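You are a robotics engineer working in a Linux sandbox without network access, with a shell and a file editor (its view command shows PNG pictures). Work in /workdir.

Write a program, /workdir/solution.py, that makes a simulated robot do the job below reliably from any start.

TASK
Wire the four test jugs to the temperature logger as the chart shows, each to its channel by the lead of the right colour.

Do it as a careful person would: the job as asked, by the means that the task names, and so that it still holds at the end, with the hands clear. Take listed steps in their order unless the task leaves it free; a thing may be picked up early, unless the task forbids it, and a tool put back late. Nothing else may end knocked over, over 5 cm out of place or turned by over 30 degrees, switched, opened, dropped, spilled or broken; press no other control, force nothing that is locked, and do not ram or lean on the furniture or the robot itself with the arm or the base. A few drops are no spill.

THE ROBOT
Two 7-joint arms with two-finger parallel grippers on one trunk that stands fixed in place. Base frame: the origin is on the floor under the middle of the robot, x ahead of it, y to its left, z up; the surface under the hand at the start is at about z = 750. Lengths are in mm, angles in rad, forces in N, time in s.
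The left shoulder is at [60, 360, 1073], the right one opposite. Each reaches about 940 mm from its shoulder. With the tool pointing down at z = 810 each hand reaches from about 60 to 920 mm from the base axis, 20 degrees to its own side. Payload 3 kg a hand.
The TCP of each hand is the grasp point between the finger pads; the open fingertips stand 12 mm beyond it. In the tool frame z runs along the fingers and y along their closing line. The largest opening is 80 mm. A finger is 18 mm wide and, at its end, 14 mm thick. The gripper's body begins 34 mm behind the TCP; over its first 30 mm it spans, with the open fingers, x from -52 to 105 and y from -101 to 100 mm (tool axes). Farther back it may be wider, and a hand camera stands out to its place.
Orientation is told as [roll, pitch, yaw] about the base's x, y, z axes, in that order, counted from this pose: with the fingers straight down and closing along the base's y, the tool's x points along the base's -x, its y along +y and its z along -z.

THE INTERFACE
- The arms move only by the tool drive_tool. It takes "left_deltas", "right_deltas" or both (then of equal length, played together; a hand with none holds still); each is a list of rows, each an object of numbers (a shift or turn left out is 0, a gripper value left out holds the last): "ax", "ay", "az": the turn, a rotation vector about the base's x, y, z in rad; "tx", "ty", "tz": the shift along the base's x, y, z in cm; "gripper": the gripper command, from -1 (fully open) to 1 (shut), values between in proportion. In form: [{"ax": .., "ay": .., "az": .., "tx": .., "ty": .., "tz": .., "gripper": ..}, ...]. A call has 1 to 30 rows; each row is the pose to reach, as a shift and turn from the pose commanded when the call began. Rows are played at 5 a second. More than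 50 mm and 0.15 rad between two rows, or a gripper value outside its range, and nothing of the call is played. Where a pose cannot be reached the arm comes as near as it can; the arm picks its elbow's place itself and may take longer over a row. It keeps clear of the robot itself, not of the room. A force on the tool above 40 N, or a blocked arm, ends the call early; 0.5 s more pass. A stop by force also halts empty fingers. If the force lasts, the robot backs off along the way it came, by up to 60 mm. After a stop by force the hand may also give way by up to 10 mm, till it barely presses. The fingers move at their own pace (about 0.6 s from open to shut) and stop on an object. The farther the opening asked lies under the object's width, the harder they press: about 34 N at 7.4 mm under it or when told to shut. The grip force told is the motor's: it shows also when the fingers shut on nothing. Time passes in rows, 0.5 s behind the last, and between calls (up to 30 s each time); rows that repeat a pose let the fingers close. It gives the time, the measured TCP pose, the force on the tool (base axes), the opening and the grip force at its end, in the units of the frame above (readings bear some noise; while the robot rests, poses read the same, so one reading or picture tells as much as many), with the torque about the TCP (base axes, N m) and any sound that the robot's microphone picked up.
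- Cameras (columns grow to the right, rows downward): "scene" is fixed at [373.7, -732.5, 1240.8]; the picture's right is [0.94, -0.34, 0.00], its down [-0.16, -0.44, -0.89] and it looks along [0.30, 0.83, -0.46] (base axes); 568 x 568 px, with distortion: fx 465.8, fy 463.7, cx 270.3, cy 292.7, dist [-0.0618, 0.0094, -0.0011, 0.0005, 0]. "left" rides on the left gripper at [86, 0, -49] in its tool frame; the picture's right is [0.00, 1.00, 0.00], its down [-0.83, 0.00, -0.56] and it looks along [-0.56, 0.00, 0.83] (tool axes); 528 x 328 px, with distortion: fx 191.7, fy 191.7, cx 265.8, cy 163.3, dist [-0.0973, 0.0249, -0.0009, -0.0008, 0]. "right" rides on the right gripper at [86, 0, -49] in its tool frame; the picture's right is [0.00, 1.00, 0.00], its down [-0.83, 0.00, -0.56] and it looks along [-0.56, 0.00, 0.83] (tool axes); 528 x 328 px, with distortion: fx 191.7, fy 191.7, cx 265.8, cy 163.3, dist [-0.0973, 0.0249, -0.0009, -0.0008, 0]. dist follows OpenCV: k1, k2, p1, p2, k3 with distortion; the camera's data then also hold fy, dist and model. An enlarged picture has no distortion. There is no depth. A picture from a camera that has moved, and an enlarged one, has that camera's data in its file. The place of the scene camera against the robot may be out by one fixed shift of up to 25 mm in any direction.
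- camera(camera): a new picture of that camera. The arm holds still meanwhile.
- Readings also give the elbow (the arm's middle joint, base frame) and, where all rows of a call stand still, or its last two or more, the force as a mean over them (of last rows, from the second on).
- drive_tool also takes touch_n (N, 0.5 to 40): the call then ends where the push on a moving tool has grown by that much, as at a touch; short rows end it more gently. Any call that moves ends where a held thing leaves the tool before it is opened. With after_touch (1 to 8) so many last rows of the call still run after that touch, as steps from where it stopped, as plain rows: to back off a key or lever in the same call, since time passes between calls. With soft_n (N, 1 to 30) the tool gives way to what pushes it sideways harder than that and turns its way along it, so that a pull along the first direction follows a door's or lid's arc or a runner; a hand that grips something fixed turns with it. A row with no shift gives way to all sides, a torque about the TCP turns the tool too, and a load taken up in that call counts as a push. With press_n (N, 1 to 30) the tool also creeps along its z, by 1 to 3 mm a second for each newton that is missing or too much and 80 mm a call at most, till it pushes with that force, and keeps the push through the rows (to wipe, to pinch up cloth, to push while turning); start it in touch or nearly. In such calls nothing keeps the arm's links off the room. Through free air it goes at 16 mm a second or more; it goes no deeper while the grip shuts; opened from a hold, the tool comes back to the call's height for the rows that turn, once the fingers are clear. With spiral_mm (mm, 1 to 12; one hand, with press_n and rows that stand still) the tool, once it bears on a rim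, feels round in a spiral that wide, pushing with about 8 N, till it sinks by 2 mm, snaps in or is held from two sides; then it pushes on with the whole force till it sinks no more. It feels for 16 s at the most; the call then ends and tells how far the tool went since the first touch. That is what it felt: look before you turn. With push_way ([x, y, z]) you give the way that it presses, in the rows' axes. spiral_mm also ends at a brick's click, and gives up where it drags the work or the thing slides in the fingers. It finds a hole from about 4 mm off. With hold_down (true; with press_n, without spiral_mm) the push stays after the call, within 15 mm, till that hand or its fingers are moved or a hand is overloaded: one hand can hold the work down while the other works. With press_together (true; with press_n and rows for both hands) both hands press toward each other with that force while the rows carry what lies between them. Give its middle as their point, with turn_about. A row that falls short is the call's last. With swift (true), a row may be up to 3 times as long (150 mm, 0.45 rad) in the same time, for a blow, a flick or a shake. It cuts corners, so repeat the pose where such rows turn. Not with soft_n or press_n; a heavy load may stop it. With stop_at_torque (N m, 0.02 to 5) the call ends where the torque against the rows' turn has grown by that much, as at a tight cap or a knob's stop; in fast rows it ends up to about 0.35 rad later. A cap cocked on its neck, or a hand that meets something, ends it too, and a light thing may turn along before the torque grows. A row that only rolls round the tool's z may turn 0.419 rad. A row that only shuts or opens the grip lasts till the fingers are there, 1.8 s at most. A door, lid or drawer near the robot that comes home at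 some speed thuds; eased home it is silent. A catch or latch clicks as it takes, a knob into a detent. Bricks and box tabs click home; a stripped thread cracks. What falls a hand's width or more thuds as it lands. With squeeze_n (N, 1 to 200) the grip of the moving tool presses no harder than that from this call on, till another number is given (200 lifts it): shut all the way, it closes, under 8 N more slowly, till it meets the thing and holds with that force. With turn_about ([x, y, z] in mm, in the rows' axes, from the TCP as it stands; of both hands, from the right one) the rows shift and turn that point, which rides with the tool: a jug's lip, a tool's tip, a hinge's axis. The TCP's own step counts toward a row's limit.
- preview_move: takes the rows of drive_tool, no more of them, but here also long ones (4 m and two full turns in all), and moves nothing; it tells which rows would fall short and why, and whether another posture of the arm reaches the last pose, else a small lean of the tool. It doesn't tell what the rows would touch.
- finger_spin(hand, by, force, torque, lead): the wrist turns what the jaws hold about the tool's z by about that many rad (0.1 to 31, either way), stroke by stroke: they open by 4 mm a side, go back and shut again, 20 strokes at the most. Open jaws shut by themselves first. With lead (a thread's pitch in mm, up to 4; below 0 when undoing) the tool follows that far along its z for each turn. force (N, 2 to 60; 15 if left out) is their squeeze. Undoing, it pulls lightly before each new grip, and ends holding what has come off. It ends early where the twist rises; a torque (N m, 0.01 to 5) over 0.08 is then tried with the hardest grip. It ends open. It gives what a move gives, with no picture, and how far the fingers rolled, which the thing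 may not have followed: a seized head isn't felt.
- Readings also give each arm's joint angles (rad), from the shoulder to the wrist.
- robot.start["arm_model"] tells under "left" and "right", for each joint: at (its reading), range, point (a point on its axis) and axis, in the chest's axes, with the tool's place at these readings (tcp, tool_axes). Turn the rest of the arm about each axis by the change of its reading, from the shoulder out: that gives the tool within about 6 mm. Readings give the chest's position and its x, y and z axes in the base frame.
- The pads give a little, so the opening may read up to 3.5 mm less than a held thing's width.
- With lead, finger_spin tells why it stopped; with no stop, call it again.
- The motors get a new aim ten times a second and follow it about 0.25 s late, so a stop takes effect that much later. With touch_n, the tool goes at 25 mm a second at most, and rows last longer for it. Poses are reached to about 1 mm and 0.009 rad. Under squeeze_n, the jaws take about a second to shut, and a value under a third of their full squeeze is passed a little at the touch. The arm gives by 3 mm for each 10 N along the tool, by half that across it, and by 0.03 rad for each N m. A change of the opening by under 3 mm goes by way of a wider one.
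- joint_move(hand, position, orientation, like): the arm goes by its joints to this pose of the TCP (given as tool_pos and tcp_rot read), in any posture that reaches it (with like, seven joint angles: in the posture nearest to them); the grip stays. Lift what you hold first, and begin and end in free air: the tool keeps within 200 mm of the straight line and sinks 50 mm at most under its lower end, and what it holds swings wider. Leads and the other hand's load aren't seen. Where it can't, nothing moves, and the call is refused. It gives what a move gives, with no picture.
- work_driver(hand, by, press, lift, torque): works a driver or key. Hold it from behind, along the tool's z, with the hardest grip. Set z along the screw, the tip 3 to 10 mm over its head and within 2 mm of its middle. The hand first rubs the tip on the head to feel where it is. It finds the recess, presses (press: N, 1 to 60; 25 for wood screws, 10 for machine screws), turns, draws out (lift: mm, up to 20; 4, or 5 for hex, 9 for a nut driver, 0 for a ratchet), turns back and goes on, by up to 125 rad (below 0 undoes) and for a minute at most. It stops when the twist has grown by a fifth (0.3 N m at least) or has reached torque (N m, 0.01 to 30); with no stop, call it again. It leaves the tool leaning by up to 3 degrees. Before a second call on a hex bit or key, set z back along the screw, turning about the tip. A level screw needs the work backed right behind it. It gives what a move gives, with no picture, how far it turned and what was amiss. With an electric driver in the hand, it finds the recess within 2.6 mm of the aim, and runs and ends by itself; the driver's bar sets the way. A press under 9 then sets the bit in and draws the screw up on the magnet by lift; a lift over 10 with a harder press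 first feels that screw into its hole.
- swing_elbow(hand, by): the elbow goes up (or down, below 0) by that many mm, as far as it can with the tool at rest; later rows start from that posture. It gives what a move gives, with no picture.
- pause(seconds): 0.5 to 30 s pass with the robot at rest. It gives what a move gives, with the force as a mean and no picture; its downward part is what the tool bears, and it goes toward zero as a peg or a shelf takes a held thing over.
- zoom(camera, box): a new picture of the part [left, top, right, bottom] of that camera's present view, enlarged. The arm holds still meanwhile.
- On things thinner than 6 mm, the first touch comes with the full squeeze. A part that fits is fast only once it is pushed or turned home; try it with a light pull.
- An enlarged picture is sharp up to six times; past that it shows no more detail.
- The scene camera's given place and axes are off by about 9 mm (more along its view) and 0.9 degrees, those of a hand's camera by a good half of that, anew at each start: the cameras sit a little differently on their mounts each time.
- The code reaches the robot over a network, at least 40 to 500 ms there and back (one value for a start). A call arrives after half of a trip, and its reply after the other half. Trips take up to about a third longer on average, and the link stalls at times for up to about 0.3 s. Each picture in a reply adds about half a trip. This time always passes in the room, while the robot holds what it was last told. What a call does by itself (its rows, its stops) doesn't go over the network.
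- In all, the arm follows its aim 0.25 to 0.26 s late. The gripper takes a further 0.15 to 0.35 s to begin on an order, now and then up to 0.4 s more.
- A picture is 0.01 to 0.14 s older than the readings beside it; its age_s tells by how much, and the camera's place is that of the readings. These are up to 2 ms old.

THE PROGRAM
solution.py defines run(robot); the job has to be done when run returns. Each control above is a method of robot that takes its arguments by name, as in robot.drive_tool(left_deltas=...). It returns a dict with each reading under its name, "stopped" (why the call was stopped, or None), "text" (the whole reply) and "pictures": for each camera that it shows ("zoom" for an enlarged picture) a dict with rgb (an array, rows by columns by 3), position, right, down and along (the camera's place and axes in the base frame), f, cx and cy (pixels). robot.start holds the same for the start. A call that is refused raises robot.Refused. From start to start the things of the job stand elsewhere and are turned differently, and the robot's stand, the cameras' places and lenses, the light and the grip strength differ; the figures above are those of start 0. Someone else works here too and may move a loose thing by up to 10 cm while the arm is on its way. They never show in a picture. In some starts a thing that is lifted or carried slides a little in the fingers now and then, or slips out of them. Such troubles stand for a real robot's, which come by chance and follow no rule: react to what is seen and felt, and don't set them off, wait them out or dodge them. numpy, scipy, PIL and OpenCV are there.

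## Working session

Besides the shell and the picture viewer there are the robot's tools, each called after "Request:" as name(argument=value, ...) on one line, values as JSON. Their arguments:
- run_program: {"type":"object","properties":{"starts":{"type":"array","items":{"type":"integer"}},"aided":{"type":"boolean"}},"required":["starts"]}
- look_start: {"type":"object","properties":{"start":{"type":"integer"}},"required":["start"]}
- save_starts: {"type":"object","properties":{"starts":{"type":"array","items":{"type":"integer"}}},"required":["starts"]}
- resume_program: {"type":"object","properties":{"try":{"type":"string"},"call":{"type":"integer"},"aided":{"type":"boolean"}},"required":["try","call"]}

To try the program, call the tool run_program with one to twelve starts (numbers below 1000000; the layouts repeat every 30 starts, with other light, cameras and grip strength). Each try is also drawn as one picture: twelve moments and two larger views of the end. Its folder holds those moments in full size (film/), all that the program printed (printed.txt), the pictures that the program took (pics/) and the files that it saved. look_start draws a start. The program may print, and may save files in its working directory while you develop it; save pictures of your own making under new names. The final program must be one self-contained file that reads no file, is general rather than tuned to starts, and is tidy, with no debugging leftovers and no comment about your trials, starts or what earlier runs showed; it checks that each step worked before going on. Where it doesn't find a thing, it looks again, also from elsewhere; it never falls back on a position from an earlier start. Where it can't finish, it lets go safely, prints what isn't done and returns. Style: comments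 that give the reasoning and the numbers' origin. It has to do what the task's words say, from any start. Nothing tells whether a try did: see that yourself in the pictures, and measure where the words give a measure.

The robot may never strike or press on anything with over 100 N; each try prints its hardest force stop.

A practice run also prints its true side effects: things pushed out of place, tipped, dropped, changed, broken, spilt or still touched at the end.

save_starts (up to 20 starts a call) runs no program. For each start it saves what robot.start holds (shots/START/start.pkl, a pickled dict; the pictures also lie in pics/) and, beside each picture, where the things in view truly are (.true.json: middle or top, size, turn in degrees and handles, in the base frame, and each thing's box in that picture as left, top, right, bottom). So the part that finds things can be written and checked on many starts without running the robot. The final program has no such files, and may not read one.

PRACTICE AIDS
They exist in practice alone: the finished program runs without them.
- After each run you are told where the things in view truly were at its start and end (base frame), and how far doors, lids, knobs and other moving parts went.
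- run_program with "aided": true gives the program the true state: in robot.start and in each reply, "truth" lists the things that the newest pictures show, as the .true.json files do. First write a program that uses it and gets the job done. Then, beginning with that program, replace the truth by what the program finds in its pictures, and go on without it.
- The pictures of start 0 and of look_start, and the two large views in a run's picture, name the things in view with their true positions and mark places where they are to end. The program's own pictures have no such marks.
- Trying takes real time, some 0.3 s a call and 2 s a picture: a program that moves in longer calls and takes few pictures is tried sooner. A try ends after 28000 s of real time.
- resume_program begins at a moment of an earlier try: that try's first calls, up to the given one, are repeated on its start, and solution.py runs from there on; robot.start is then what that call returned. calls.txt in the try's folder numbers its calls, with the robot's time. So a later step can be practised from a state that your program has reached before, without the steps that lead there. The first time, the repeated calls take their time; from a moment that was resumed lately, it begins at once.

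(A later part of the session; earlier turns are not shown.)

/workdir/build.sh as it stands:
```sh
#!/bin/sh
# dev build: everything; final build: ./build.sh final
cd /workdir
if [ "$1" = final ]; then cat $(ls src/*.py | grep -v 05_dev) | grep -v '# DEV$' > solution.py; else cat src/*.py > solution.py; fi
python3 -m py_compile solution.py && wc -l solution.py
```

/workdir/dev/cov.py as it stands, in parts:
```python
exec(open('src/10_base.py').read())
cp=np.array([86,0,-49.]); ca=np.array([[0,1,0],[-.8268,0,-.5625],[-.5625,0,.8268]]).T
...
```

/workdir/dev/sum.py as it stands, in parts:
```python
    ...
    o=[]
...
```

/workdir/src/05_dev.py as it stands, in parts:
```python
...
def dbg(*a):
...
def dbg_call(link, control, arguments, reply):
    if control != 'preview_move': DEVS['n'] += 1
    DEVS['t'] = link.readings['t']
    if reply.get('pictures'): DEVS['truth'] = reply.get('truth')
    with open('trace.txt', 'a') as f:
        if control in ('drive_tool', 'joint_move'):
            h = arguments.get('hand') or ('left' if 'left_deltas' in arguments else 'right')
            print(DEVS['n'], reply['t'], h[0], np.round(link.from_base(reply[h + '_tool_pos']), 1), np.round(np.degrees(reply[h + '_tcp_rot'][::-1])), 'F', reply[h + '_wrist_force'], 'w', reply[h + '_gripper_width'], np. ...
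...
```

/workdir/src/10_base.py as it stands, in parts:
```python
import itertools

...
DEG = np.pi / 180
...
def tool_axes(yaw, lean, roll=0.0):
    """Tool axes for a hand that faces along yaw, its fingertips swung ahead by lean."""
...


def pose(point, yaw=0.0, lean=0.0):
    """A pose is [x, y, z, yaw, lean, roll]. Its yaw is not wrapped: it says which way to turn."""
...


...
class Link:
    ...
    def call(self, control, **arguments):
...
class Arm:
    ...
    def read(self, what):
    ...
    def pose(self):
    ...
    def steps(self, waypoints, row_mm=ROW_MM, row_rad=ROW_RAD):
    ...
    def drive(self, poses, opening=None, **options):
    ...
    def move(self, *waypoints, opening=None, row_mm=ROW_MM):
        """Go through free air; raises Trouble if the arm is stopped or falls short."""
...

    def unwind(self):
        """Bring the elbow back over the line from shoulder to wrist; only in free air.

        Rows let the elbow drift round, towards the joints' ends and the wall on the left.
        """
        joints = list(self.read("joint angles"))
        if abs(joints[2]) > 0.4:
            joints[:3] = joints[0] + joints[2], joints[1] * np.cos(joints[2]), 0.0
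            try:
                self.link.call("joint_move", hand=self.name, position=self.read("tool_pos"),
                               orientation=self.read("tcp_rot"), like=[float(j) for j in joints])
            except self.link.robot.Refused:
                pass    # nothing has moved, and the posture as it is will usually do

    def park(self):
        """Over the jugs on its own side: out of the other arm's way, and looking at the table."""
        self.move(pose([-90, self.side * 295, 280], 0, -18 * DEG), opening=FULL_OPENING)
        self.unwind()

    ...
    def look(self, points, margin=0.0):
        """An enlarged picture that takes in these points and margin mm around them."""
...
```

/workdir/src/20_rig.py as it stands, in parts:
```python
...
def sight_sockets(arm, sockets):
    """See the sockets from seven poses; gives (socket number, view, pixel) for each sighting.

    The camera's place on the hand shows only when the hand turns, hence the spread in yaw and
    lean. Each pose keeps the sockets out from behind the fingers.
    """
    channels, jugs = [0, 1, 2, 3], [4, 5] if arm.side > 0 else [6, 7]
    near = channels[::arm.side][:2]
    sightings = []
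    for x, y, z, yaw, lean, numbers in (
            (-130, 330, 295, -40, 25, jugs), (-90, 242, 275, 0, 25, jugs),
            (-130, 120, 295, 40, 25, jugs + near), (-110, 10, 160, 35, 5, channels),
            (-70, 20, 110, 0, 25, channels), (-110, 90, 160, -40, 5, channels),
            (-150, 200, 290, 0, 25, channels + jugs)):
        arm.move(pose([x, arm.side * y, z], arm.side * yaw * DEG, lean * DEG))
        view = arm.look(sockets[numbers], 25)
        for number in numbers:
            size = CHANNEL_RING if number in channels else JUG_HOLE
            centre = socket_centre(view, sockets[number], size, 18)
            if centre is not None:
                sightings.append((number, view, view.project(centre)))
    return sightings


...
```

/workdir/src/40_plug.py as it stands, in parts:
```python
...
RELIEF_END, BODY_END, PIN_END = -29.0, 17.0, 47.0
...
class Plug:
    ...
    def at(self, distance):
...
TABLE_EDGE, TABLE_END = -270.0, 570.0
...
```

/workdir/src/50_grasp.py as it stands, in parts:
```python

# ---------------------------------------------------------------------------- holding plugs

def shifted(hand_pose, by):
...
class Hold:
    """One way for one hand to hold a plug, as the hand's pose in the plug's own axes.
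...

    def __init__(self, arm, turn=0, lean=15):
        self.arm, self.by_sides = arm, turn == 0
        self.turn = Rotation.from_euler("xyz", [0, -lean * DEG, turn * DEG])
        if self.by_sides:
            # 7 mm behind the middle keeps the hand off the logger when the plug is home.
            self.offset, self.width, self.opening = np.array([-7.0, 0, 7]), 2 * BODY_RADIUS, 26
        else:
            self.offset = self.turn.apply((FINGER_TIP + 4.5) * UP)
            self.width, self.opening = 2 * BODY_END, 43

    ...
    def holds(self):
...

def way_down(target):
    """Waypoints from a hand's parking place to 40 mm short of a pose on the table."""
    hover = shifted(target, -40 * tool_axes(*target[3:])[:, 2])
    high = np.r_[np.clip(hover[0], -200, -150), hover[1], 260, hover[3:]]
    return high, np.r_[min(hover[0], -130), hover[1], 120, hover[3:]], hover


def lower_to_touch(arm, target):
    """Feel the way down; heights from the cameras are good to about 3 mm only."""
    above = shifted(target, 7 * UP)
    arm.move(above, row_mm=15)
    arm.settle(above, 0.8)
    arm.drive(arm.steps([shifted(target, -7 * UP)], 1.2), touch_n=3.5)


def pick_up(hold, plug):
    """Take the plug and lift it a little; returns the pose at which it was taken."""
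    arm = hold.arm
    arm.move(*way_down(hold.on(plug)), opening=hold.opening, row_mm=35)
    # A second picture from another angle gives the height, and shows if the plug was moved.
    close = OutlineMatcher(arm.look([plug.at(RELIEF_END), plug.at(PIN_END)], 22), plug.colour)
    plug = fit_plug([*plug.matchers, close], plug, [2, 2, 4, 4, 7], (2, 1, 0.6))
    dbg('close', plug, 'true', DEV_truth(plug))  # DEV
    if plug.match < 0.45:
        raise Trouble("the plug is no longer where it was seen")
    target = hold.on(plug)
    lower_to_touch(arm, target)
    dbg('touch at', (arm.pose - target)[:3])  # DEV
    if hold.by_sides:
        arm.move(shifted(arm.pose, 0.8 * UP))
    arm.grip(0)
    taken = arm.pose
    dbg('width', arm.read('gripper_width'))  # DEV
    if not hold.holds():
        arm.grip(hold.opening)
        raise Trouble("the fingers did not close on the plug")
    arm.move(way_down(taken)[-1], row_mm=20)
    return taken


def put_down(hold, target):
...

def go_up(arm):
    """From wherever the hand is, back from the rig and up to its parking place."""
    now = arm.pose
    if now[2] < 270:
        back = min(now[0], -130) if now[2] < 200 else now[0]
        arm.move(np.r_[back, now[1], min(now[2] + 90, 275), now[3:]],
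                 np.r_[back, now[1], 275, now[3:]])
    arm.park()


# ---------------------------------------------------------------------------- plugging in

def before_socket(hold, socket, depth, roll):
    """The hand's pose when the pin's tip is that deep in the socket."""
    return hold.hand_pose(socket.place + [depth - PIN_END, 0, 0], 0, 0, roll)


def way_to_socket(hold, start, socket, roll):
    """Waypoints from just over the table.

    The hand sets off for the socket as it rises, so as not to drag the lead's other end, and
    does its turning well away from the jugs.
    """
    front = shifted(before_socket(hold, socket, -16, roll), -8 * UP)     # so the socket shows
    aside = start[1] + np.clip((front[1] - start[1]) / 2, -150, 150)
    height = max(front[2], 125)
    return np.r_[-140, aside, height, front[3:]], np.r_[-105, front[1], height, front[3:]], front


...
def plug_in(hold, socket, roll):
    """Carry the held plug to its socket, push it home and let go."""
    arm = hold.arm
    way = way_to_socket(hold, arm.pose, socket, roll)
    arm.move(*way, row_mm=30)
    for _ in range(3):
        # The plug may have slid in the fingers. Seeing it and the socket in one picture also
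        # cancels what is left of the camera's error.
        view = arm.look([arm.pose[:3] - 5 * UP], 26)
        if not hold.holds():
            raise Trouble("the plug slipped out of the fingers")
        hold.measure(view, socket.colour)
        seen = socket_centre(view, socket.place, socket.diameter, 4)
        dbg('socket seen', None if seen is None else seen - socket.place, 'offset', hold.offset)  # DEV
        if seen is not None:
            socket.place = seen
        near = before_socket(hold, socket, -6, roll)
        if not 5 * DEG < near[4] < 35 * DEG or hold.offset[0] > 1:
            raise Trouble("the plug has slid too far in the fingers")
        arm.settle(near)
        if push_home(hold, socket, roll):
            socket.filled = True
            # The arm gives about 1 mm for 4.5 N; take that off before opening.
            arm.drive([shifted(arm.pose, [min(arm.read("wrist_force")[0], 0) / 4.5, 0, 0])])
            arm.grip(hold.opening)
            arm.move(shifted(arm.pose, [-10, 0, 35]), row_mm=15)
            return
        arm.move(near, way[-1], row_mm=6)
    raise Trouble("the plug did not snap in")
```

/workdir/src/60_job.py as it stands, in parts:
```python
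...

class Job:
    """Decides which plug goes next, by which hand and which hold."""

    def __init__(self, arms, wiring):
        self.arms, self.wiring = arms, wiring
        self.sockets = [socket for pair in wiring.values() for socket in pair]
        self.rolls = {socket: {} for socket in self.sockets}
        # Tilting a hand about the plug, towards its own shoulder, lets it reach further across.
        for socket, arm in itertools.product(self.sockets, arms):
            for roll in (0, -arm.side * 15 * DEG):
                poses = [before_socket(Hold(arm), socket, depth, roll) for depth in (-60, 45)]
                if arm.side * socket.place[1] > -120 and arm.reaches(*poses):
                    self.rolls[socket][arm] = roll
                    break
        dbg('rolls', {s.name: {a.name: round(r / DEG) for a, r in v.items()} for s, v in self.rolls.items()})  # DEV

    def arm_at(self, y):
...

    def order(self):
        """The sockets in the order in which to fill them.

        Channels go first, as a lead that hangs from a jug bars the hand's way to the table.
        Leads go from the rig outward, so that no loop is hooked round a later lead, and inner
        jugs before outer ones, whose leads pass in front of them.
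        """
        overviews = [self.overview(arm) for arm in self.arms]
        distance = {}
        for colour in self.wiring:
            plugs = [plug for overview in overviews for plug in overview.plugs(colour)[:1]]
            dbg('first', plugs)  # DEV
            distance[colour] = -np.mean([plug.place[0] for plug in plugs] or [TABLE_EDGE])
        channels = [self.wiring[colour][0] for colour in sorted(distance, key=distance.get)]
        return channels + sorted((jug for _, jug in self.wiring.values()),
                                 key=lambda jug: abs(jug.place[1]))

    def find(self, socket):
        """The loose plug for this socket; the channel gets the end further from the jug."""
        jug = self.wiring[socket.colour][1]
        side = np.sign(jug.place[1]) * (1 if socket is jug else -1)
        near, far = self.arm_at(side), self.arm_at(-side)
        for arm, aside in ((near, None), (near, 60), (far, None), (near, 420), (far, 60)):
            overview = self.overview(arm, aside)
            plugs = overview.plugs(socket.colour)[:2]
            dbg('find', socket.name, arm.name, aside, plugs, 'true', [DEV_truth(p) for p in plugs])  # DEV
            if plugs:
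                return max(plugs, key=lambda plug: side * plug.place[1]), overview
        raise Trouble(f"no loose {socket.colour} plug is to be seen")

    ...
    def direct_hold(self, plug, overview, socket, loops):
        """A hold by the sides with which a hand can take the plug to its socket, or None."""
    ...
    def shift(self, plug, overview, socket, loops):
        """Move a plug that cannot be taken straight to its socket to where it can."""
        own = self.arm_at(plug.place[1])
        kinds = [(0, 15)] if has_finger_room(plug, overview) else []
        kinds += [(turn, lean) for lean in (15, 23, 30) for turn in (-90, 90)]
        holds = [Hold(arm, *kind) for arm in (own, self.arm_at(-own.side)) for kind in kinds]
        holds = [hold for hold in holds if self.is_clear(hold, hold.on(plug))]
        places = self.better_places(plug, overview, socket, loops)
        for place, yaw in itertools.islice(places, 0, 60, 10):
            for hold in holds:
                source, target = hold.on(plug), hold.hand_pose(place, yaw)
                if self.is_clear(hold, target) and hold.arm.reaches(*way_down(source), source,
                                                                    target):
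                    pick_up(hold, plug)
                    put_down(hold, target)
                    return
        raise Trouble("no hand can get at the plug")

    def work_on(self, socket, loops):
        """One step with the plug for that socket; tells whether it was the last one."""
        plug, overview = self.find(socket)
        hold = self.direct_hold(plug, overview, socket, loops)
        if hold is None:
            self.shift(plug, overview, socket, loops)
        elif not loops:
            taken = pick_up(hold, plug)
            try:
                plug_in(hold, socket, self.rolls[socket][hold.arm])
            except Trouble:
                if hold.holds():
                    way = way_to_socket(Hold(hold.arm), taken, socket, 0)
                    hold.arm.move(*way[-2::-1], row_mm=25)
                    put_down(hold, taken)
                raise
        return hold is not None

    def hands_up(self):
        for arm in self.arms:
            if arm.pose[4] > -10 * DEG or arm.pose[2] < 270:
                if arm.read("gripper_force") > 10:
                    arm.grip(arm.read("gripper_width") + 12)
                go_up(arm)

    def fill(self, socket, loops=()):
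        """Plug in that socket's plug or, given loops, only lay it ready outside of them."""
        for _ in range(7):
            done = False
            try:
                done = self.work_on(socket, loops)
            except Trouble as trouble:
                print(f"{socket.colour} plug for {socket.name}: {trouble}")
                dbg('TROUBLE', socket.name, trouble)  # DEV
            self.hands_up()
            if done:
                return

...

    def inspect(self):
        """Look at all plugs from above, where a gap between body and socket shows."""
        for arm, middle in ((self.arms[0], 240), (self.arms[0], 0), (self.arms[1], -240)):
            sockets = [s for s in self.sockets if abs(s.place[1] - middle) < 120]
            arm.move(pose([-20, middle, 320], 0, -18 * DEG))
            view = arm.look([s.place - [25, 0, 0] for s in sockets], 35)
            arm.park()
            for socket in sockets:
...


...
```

View /workdir/v/a.png

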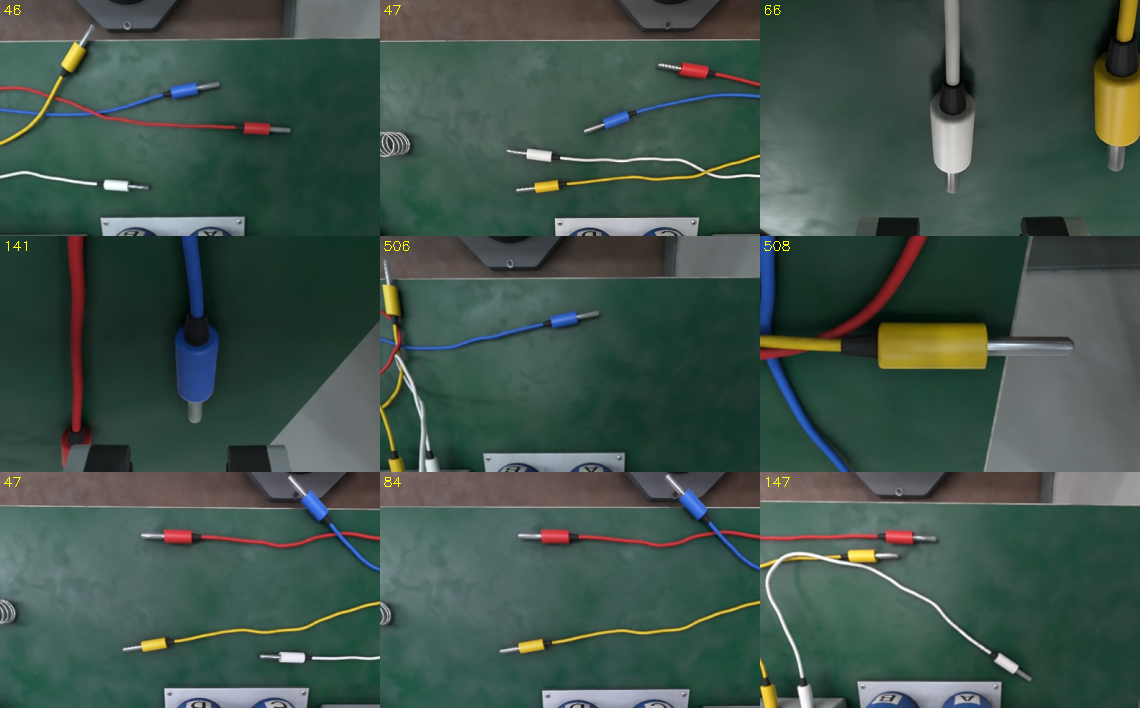

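```bash
cd /workdir && grep -B1 "passed its limit" runs/011_start5/trace.txt | cut -c1-200; python3 - <<'E'
p='src/20_rig.py'; s=open(p).read()
a=s.index("    for x, y, z, yaw, lean, numbers in ("); b=s.index("        view = arm.look(sockets[numbers], 25)")
s=s[:a]+'''    for *values, numbers in (
            (-130, 330, 295, -40, 25, 0, jugs), (-90, 242, 275, 0, 25, 0, jugs),
            (-130, 120, 295, 40, 25, 0, jugs + near), (-110, 10, 160, 35, 5, 0, channels),
            (-90, 30, 150, 0, 15, 25, channels), (-70, 20, 110, 0, 25, 0, channels),
            (-90, 10, 150, 0, 15, -30, channels), (-110, 90, 160, -40, 5, 0, channels),
            (-120, 200, 290, 0, 20, 0, channels + jugs)):
        mirror = [1, arm.side, 1, arm.side * DEG, DEG, arm.side * DEG]
        arm.move(np.multiply(values, mirror))
        arm.unwind()
'''+s[b:]
s=s.replace("from seven poses","from nine poses").replace("""hence the spread in yaw and
    lean. Each""","""hence the spread in yaw, lean
    and roll. Each""")
open(p,'w').write(s)

p='src/10_base.py'; s=open(p).read()
a=s.index("    def unwind"); b=s.index("    def park")
s=s[:a]+'''    def unwind(self):
        """Bring the elbow back over the line from shoulder to wrist, with the tool at rest.

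        Rows let the elbow drift to one side; when the hand then rises, it swings out to the wall.
        """
        if abs(self.read("joint angles")[2]) > 0.3:
            with contextlib.suppress(self.link.robot.Refused):      # it is as high as it goes
                self.link.call("swing_elbow", hand=self.name, by=150)

    def reset_posture(self, point):
        """Go by the joints to a point in free air, with elbow up and wrist untwisted."""
        position = self.link.origin + self.link.axes @ point
        self.link.call("joint_move", hand=self.name, position=position.tolist(),
                       orientation=[0.0, 0.0, 0.0], like=[0.0, 0.0, 0.0, 2.0, 0.0, 1.1, 0.0])
        self.yaw = 0.0

'''+s[b:]
s=s.replace("import itertools","import contextlib\nimport itertools")
open(p,'w').write(s)

p='src/50_grasp.py'; s=open(p).read()
s=s.replace('''    def __init__(self, arm, turn=0, lean=15):''','''    def __init__(self, arm, turn=0, lean=15, skew=0):''')
s=s.replace('''Rotation.from_euler("xyz", [0, -lean * DEG, turn * DEG])''','''Rotation.from_euler("zyz", [skew, -lean, turn], degrees=True)''')
a=s.index("def way_down"); b=s.index("def lower_to_touch")
s=s[:a]+'''def way_down(target):
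    """Waypoints from a hand's parking place to 40 mm short of a pose on the table.

    High up the hand keeps its wrist forward, or the upper arm would have to lean backward. It
    turns only low down, and 135 mm or more from the rig, where any yaw is clear of the jugs.
    """
    hover = shifted(target, -40 * tool_axes(*target[3:])[:, 2])
    x, y = min(hover[0], -135), np.clip(hover[1], -440, 440)
    return (pose([-135, y, 270], 0, -18 * DEG), pose([max(x, -180), y, 150], 0, -5 * DEG),
            np.r_[x, y, 105, hover[3:]], hover)


'''+s[b:]
s=s.replace("[2, 2, 4, 4, 7], (2, 1, 0.6))","[3, 3, 5, 4, 7], (3, 2, 1, 0.6))")
a=s.index("def go_up"); b=s.index("# ------",a)
s=s[:a]+'''def go_up(arm):
    """From wherever the empty hand is, back from the rig and up to its parking place."""
    now = arm.pose
    high, middle, low, _ = way_down(now)
    try:
        if now[2] < 200:
            arm.move(np.r_[low[:2], max(low[2], now[2]), now[3:]], middle)
            arm.unwind()
            arm.move(high)
        arm.park()
    except Trouble as trouble:  # DEV
        dbg('TROUBLE go up', trouble)  # DEV
        # A joint is at its end, or the elbow is out at the wall.
        now = arm.pose
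        arm.unwind()
        arm.drive(arm.steps([np.r_[-170, np.clip(now[1], -280, 280), 320, now[3:]]], 30))
        arm.reset_posture([-150, arm.side * 260, 340])
        arm.park()


'''+s[b:]
s=s.replace('''    arm.move(*way, row_mm=30)
    for _ in range(3):''','''    arm.move(way[0], row_mm=30)
    arm.unwind()
    arm.move(*way[1:], row_mm=30)
    for _ in range(3):''')
s=s.replace('''    height = max(front[2], 125)
    return np.r_[-140, aside, height, front[3:]], np.r_[-105, front[1], height, front[3:]], front
''','''    return (np.r_[-140, aside, 125, front[3:]],
            np.r_[-105, front[1], max(front[2], 125), front[3:]], front)
''')
open(p,'w').write(s)

p='src/60_job.py'; s=open(p).read()
s=s.replace('''        kinds += [(turn, lean) for lean in (15, 23, 30) for turn in (-90, 90)]
''','''        # Leaning the hand back, and then skewing it, gets the fingers closer to the rig.
        kinds += [(turn, lean, skew) for skew in (0, -8, 8, -16, 16) for lean in (5, 15, 23, 30)
                  for turn in (-90, 90)]
''')
a=s.index("    def order"); b=s.index("    def find")
s=s[:a]+'''    def prepare(self):
        """Draw in plugs that could fall; returns the sockets in the order in which to fill them.

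        Channels go first, as a lead that hangs from a jug bars the hand's way to the table.
        Leads go from the rig outward, so that no loop is hooked round a later lead, and inner
        jugs before outer ones, whose leads pass in front of them.
        """
        overviews = [self.overview(arm) for arm in self.arms]
        distance = dict.fromkeys(self.wiring, 0.0)
        for socket in self.sockets:
            plugs = overviews[0 if self.side_of(socket) > 0 else 1].plugs(socket.colour)
            dbg('first', plugs)  # DEV
            distance[socket.colour] -= plugs[0].place[0] if plugs else TABLE_EDGE / 2
            if plugs and is_at_edge(plugs[0]):
                self.repeat(self.lay_ready, socket)
        channels = [self.wiring[colour][0] for colour in sorted(distance, key=distance.get)]
        return channels + sorted(self.jugs, key=lambda jug: abs(jug.place[1]))

    def side_of(self, socket):
        """A jug gets the end of its lead that lies on its side, the channel the other one."""
        jug = self.wiring[socket.colour][1]
        return np.sign(jug.place[1]) * (1 if socket is jug else -1)

'''+s[b:]
s=s.replace('''        """The loose plug for this socket; the channel gets the end further from the jug."""
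        jug = self.wiring[socket.colour][1]
        side = np.sign(jug.place[1]) * (1 if socket is jug else -1)
''','''        """The loose plug for this socket, and the overview that shows it."""
        side = self.side_of(socket)
''')
s=s.replace('''        self.rolls = {socket''','''        self.jugs = [jug for _, jug in wiring.values()]
        self.rolls = {socket''')
a=s.index("    def work_on"); b=s.index("    def hands_up")
s=s[:a]+'''    def lay_ready(self, socket, *loops):
        """Shift the plug unless it lies ready, outside these jugs' loops; tells whether it did."""
        plug, overview = self.find(socket)
        if not is_at_edge(plug) and self.direct_hold(plug, overview, socket, loops):
            return True
        self.shift(plug, overview, socket, loops)
        return False

    def fill(self, socket):
        """Plug in that socket's plug, or else shift it; tells whether it is in."""
        plug, overview = self.find(socket)
        hold = self.direct_hold(plug, overview, socket, ())
        if hold is None:
            loops = [jug for jug in self.jugs if jug.filled and is_outside(socket, jug)]
            self.shift(plug, overview, socket, loops)
            return False
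        taken = pick_up(hold, plug)
        try:
            plug_in(hold, socket, self.rolls[socket][hold.arm])
        except Trouble:
            if hold.holds():
                hold.arm.move(*way_to_socket(Hold(hold.arm), taken, socket, 0)[-2::-1], row_mm=25)
                put_down(hold, taken)
            raise
        return True

'''+s[b:]
a=s.index("    def fill(self, socket, loops=())"); b=s.index("    def inspect")
s=s[:a]+'''    def repeat(self, step, socket, *more):
        """Repeat a step until it reports that it is through, or has failed four times."""
        failures = 0
        for _ in range(8):
            try:
                if step(socket, *more):
                    return
            except Trouble as trouble:
                print(f"{socket.colour} plug for {socket.name}: {trouble}")
                dbg('TROUBLE', socket.name, trouble)  # DEV
                failures += 1
                if failures == 4:
                    return
            finally:
                self.hands_up()

    def fill_all(self, order):
        for socket in order:
            if not socket.filled:
                # A hand that reaches under a finished loop catches it and pulls a plug out.
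                for jug in self.jugs:
                    if socket in self.jugs and not jug.filled and is_outside(jug, socket):
                        self.repeat(self.lay_ready, jug, socket)
                self.repeat(self.fill, socket)

'''+s[b:]
s=s.replace('''        for arm, middle in ((self.arms[0], 240), (self.arms[0], 0), (self.arms[1], -240)):
            sockets = [s for s in self.sockets if abs(s.place[1] - middle) < 120]
            arm.move(pose([-20, middle, 320], 0, -18 * DEG))
''','''        for middle, point in ((240, [-60, 240, 340]), (0, [-70, 90, 290]), (-240, [-60, -240, 340])):
            sockets = [s for s in self.sockets if abs(s.place[1] - middle) < 120]
            arm = self.arm_at(point[1])
            arm.move(pose(point, 0, -10 * DEG))
''')
s=s.replace('''class Job:''','''def is_at_edge(plug):
    return min(plug.place[0], plug.at(PIN_END)[0]) < TABLE_EDGE + 20


def is_outside(socket, jug):
    return socket.place[1] / jug.place[1] > 1


class Job:''')
open(p,'w').write(s)

p='src/05_dev.py'; s=open(p).read()
s=s.replace("('drive_tool', 'joint_move')","('drive_tool', 'joint_move', 'swing_elbow')")
s+='''import builtins
def print(*a, **k):
    builtins.print(*a, **k) if 'file' in k else dbg('PRINT', *a)
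'''
open(p,'w').write(s)
open('src/99_dev.py','w').write('''_run = run  # DEV
def run(robot):  # DEV
    import traceback  # DEV
    try: _run(robot)  # DEV
    except Exception as e: dbg('TROUBLE x x CRASH', e); dbg(traceback.format_exc())  # DEV
''')
E
./build.sh
```

```text
313 508.5 l [-196.4  288.9   22.6] [ 87. -15.   0.] F [0.3, 0.7, -0.4] w 26.3 [-2.2 -0.5  2.4  2.7  0.4  0.1  1.4] el 139  
314 511.1 l [-196.8  288.2   13.1] [ 87. -15.   0.] F [0.1, 0.1, -0.4] w 26.3 [-2.3 -0.5  2.5  2.7  0.4  0.1  1.4] el 136 {'touch_n': 3.5} ['stops so far: 1, the hardest at 40 N', 'stopped in row 10 (
1218 solution.py
```

Request:
run_program(starts=[3,4,6,7,10,15], aided=true)

```text
start 3: the program ran to its end; ended at 69 s after 75 calls; force stops 0; side effects: none; picture: runs/012_start3/film.png
truly, at the start (base frame, mm): yellow lead middle [575.0, -144.0, 753.0]; yellow plug middle [580.0, 133.0, 757.0], turned 180.0 degrees; yellow plug middle [568.0, -420.0, 757.0], turned 178.0 degrees; white lead middle [559.0, 22.0, 753.0]; white plug middle [555.0, 299.0, 757.0], turned -173.0 degrees; white plug middle [563.0, -255.0, 757.0], turned 179.0 degrees; red lead middle [410.0, -101.0, 753.0]; red plug middle [404.0, 176.0, 757.0], turned -178.0 degrees; red plug middle [413.0, -377.0, 757.0], turned -180.0 degrees; blue lead middle [521.0, 0.0, 753.0]; blue plug middle [514.0, 277.0, 757.0], turned -178.0 degrees; blue plug middle [525.0, -277.0, 757.0], turned -180.0 degrees
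truly, at the end (base frame, mm): yellow lead middle [575.0, -144.0, 753.0]; yellow plug middle [580.0, 133.0, 757.0], turned 180.0 degrees; yellow plug middle [568.0, -420.0, 757.0], turned 178.0 degrees; white lead middle [559.0, 22.0, 753.0]; white plug middle [555.0, 299.0, 757.0], turned -173.0 degrees; white plug middle [563.0, -255.0, 757.0], turned 179.0 degrees; red lead middle [410.0, -101.0, 753.0]; red plug middle [404.0, 176.0, 757.0], turned -178.0 degrees; red plug middle [413.0, -377.0, 757.0], turned -180.0 degrees; blue lead middle [521.0, 0.0, 753.0]; blue plug middle [514.0, 277.0, 757.0], turned -178.0 degrees; blue plug middle [525.0, -277.0, 757.0], turned -180.0 degrees; large steel spring middle [505.0, -620.0, 766.0], turned -90.0 degrees; white pump bellows middle [495.0, -700.0, 770.0], turned -90.0 degrees; marker pen middle [875.0, -490.0, 759.0], turned -70.0 degrees

start 4: the program ran to its end; ended at 93 s after 70 calls; force stops 0; side effects: none; picture: runs/012_start4/film.png
truly, at the start (base frame, mm): yellow lead middle [607.0, -148.0, 753.0]; yellow plug middle [560.0, 125.0, 757.0], turned -170.0 degrees; yellow plug middle [652.0, -422.0, 757.0], turned -171.0 degrees; white lead middle [678.0, 54.0, 753.0]; white plug middle [687.0, 331.0, 757.0], turned -176.0 degrees; white plug middle [669.0, -223.0, 757.0], turned 176.0 degrees; red lead middle [516.0, -106.0, 753.0]; red plug middle [519.0, 171.0, 757.0], turned 180.0 degrees; red plug middle [511.0, -383.0, 757.0], turned 178.0 degrees; blue lead middle [575.0, 32.0, 754.0]; blue plug middle [578.0, 304.0, 757.0], turned -174.0 degrees; blue plug middle [470.0, -212.0, 757.0], turned 139.0 degrees
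truly, at the end (base frame, mm): yellow lead middle [607.0, -148.0, 753.0]; yellow plug middle [560.0, 125.0, 757.0], turned -170.0 degrees; yellow plug middle [652.0, -422.0, 757.0], turned -171.0 degrees; white lead middle [678.0, 54.0, 753.0]; white plug middle [687.0, 331.0, 757.0], turned -176.0 degrees; white plug middle [669.0, -223.0, 757.0], turned 176.0 degrees; red lead middle [516.0, -106.0, 753.0]; red plug middle [519.0, 171.0, 757.0], turned 180.0 degrees; red plug middle [511.0, -383.0, 757.0], turned 178.0 degrees; blue lead middle [575.0, 32.0, 754.0]; blue plug middle [578.0, 304.0, 757.0], turned -174.0 degrees; blue plug middle [470.0, -212.0, 757.0], turned 139.0 degrees; large steel spring middle [605.0, -620.0, 766.0], turned -90.0 degrees; white pump bellows middle [595.0, -700.0, 770.0], turned -90.0 degrees; marker pen middle [975.0, -490.0, 759.0], turned -70.0 degrees

start 6: the program ran to its end; ended at 81 s after 75 calls; force stops 0; side effects: none; picture: runs/012_start6/film.png
truly, at the start (base frame, mm): yellow lead middle [479.0, 89.0, 753.0]; yellow plug middle [480.0, 366.0, 757.0], turned -180.0 degrees; yellow plug middle [476.0, -188.0, 757.0], turned 179.0 degrees; white lead middle [539.0, -64.0, 753.0]; white plug middle [410.0, 166.0, 758.0], turned 64.0 degrees; white plug middle [563.0, -334.0, 758.0], turned 47.0 degrees; red lead middle [434.0, 105.0, 753.0]; red plug middle [442.0, 382.0, 758.0], turned -8.0 degrees; red plug middle [426.0, -171.0, 758.0], turned 11.0 degrees; blue lead middle [597.0, 60.0, 753.0]; blue plug middle [591.0, 336.0, 757.0], turned 2.0 degrees; blue plug middle [581.0, -214.0, 757.0], turned -12.0 degrees
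truly, at the end (base frame, mm): yellow lead middle [479.0, 89.0, 753.0]; yellow plug middle [480.0, 366.0, 757.0], turned -180.0 degrees; yellow plug middle [476.0, -188.0, 757.0], turned 179.0 degrees; white lead middle [539.0, -64.0, 753.0]; white plug middle [410.0, 166.0, 758.0], turned 64.0 degrees; white plug middle [563.0, -334.0, 758.0], turned 47.0 degrees; red lead middle [434.0, 105.0, 753.0]; red plug middle [442.0, 382.0, 758.0], turned -8.0 degrees; red plug middle [426.0, -171.0, 758.0], turned 11.0 degrees; blue lead middle [597.0, 60.0, 753.0]; blue plug middle [591.0, 336.0, 757.0], turned 2.0 degrees; blue plug middle [581.0, -214.0, 757.0], turned -12.0 degrees; large steel spring middle [505.0, -520.0, 766.0], turned -90.0 degrees; white pump bellows middle [495.0, -600.0, 770.0], turned -90.0 degrees; marker pen middle [875.0, -390.0, 759.0], turned -70.0 degrees

start 7: the program ran to its end; ended at 66 s after 69 calls; force stops 0; side effects: none; picture: runs/012_start7/film.png
truly, at the start (base frame, mm): yellow lead middle [622.0, -99.0, 755.0]; yellow plug middle [491.0, 132.0, 757.0], turned -130.0 degrees; yellow plug middle [668.0, -370.0, 757.0], turned -173.0 degrees; white lead middle [644.0, -103.0, 753.0]; white plug middle [667.0, 173.0, 757.0], turned -10.0 degrees; white plug middle [621.0, -378.0, 757.0], turned 12.0 degrees; red lead middle [554.0, 99.0, 754.0]; red plug middle [588.0, 373.0, 757.0], turned 177.0 degrees; red plug middle [513.0, -173.0, 757.0], turned 171.0 degrees; blue lead middle [556.0, 1.0, 757.0]; blue plug middle [537.0, 275.0, 757.0], turned -170.0 degrees; blue plug middle [578.0, -271.0, 757.0], turned -161.0 degrees
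truly, at the end (base frame, mm): yellow lead middle [622.0, -99.0, 755.0]; yellow plug middle [491.0, 132.0, 757.0], turned -130.0 degrees; yellow plug middle [668.0, -370.0, 757.0], turned -173.0 degrees; white lead middle [644.0, -103.0, 753.0]; white plug middle [667.0, 173.0, 757.0], turned -10.0 degrees; white plug middle [621.0, -378.0, 757.0], turned 12.0 degrees; red lead middle [554.0, 99.0, 754.0]; red plug middle [588.0, 373.0, 757.0], turned 177.0 degrees; red plug middle [513.0, -173.0, 757.0], turned 171.0 degrees; blue lead middle [556.0, 1.0, 757.0]; blue plug middle [537.0, 275.0, 757.0], turned -170.0 degrees; blue plug middle [578.0, -271.0, 757.0], turned -161.0 degrees; large steel spring middle [605.0, -570.0, 766.0], turned -90.0 degrees; white pump bellows middle [595.0, -650.0, 770.0], turned -90.0 degrees; marker pen middle [975.0, -440.0, 759.0], turned -70.0 degrees

start 10: the program ran to its end; ended at 72 s after 69 calls; force stops 0; side effects: none; picture: runs/012_start10/film.png
truly, at the start (base frame, mm): yellow lead middle [567.0, 66.0, 753.0]; yellow plug middle [570.0, 342.0, 757.0], turned 171.0 degrees; yellow plug middle [568.0, -209.0, 757.0], turned 179.0 degrees; white lead middle [681.0, 27.0, 753.0]; white plug middle [687.0, 304.0, 757.0], turned -3.0 degrees; white plug middle [675.0, -250.0, 757.0], turned -1.0 degrees; red lead middle [561.0, 185.0, 754.0]; red plug middle [624.0, 452.0, 757.0], turned 172.0 degrees; red plug middle [530.0, -83.0, 757.0], turned -170.0 degrees; blue lead middle [636.0, 66.0, 754.0]; blue plug middle [707.0, 331.0, 758.0], turned 23.0 degrees; blue plug middle [616.0, -208.0, 757.0], turned 1.0 degrees
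truly, at the end (base frame, mm): yellow lead middle [567.0, 66.0, 753.0]; yellow plug middle [570.0, 342.0, 757.0], turned 171.0 degrees; yellow plug middle [568.0, -209.0, 757.0], turned 179.0 degrees; white lead middle [681.0, 27.0, 753.0]; white plug middle [687.0, 304.0, 757.0], turned -3.0 degrees; white plug middle [675.0, -250.0, 757.0], turned -1.0 degrees; red lead middle [561.0, 185.0, 754.0]; red plug middle [624.0, 452.0, 757.0], turned 172.0 degrees; red plug middle [530.0, -83.0, 757.0], turned -170.0 degrees; blue lead middle [636.0, 66.0, 754.0]; blue plug middle [707.0, 331.0, 758.0], turned 23.0 degrees; blue plug middle [616.0, -208.0, 757.0], turned 1.0 degrees; large steel spring middle [605.0, -520.0, 766.0], turned -90.0 degrees; white pump bellows middle [595.0, -600.0, 770.0], turned -90.0 degrees; marker pen middle [975.0, -390.0, 759.0], turned -70.0 degrees

start 15: the program ran to its end; ended at 79 s after 70 calls; force stops 0; side effects: none; picture: runs/012_start15/film.png
truly, at the start (base frame, mm): yellow lead middle [569.0, -9.0, 753.0]; yellow plug middle [569.0, 267.0, 757.0], turned -180.0 degrees; yellow plug middle [566.0, -286.0, 757.0], turned 179.0 degrees; white lead middle [660.0, 63.0, 754.0]; white plug middle [649.0, 339.0, 757.0], turned -179.0 degrees; white plug middle [717.0, -206.0, 766.0], turned -171.0 degrees; red lead middle [516.0, 34.0, 753.0]; red plug middle [529.0, 311.0, 757.0], turned 178.0 degrees; red plug middle [502.0, -243.0, 757.0], turned 176.0 degrees; blue lead middle [690.0, -43.0, 753.0]; blue plug middle [680.0, 226.0, 757.0], turned 18.0 degrees; blue plug middle [642.0, -310.0, 757.0], turned -1.0 degrees; large steel spring middle [605.0, -570.0, 766.0], turned -90.0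 degrees
truly, at the end (base frame, mm): yellow lead middle [569.0, -9.0, 753.0]; yellow plug middle [569.0, 267.0, 757.0], turned -180.0 degrees; yellow plug middle [566.0, -286.0, 757.0], turned 179.0 degrees; white lead middle [660.0, 63.0, 754.0]; white plug middle [649.0, 339.0, 757.0], turned -179.0 degrees; white plug middle [717.0, -206.0, 766.0], turned -171.0 degrees; red lead middle [516.0, 34.0, 753.0]; red plug middle [529.0, 311.0, 757.0], turned 178.0 degrees; red plug middle [502.0, -243.0, 757.0], turned 176.0 degrees; blue lead middle [690.0, -43.0, 753.0]; blue plug middle [680.0, 226.0, 757.0], turned 18.0 degrees; blue plug middle [642.0, -310.0, 757.0], turned -1.0 degrees; large steel spring middle [605.0, -570.0, 766.0], turned -90.0 degrees; white pump bellows middle [595.0, -650.0, 770.0], turned -90.0 degrees; marker pen middle [975.0, -440.0, 759.0], turned -70.0 degrees
```

```bash
cd /workdir; python3 dev/sum.py 012 | cut -c1-420; grep -h origin runs/012*/log.txt; grep -h -B1 "'by'" runs/012_start3/trace.txt | sed -E 's/ F \[[^]]*\] w [0-9.]+//' | cut -c1-150 | sed -n '1,2p;10,14p'; grep -c "leant\|blocked" runs/012*/trace.txt
```

```text
3: [!63 CRASH 'Job' object has no attribute 'o]
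4: [!58 CRASH 'Job' object has no attribute 'o]
6: [!63 CRASH 'Job' object has no attribute 'o]
7: [!57 CRASH 'Job' object has no attribute 'o]
10: [!57 CRASH 'Job' object has no attribute 'o]
15: [!58 CRASH 'Job' object has no attribute 'o]
[45 52s] origin [745.17  50.61 750.24] 0.11696741498993739
[46 57s] origin [744.63   0.22 750.63] -0.206291203719059
[51 52s] origin [644.92 -50.4  750.24] -0.14727218028199124
[46 66s] origin [745.01 -50.09 750.13] -0.06725598251706992
[52 61s] origin [645.34  49.7  749.55] -0.04404915313622029
[45 46s] origin [745.13  -0.34 750.9 ] -0.251813580978248
4 4.7 l [-130.8  330.4  294.7] [-41. -25.  -0.] [ 0.6 -0.4 -0.5  2.6  0.1  0.5 -0.7] el 470  
5 5.9 l [-130.3  330.5  294.6] [-40. -25.  -0.] [ 0.4 -0.3 -0.2  2.6  0.3  0.5 -0.8] el 435 {'hand': 'left', 'by': 150} 
17 16.7 l [-90.1  30.5 149.9] [ -0. -15.  25.] [ 0.6  0.5  0.2  1.8 -0.7  1.1  1.2] el 268 {'hand': 'left', 'by': 150} 
--
21 19.7 l [-89.7   9.4 149.5] [  0. -15. -30.] [-0.2  0.6  0.8  2.2 -0.5  0.1  0.8] el 394  
22 21.6 l [-90.1   9.4 149.8] [ -0. -15. -30.] [ 0.2  0.5  0.5  2.2  0.6  0.1 -0.1] el 330 {'hand': 'left', 'by': 150} 
--
runs/012_start10/trace.txt:0
runs/012_start15/trace.txt:0
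runs/012_start3/trace.txt:0
runs/012_start4/trace.txt:0
runs/012_start6/trace.txt:0
runs/012_start7/trace.txt:0
```

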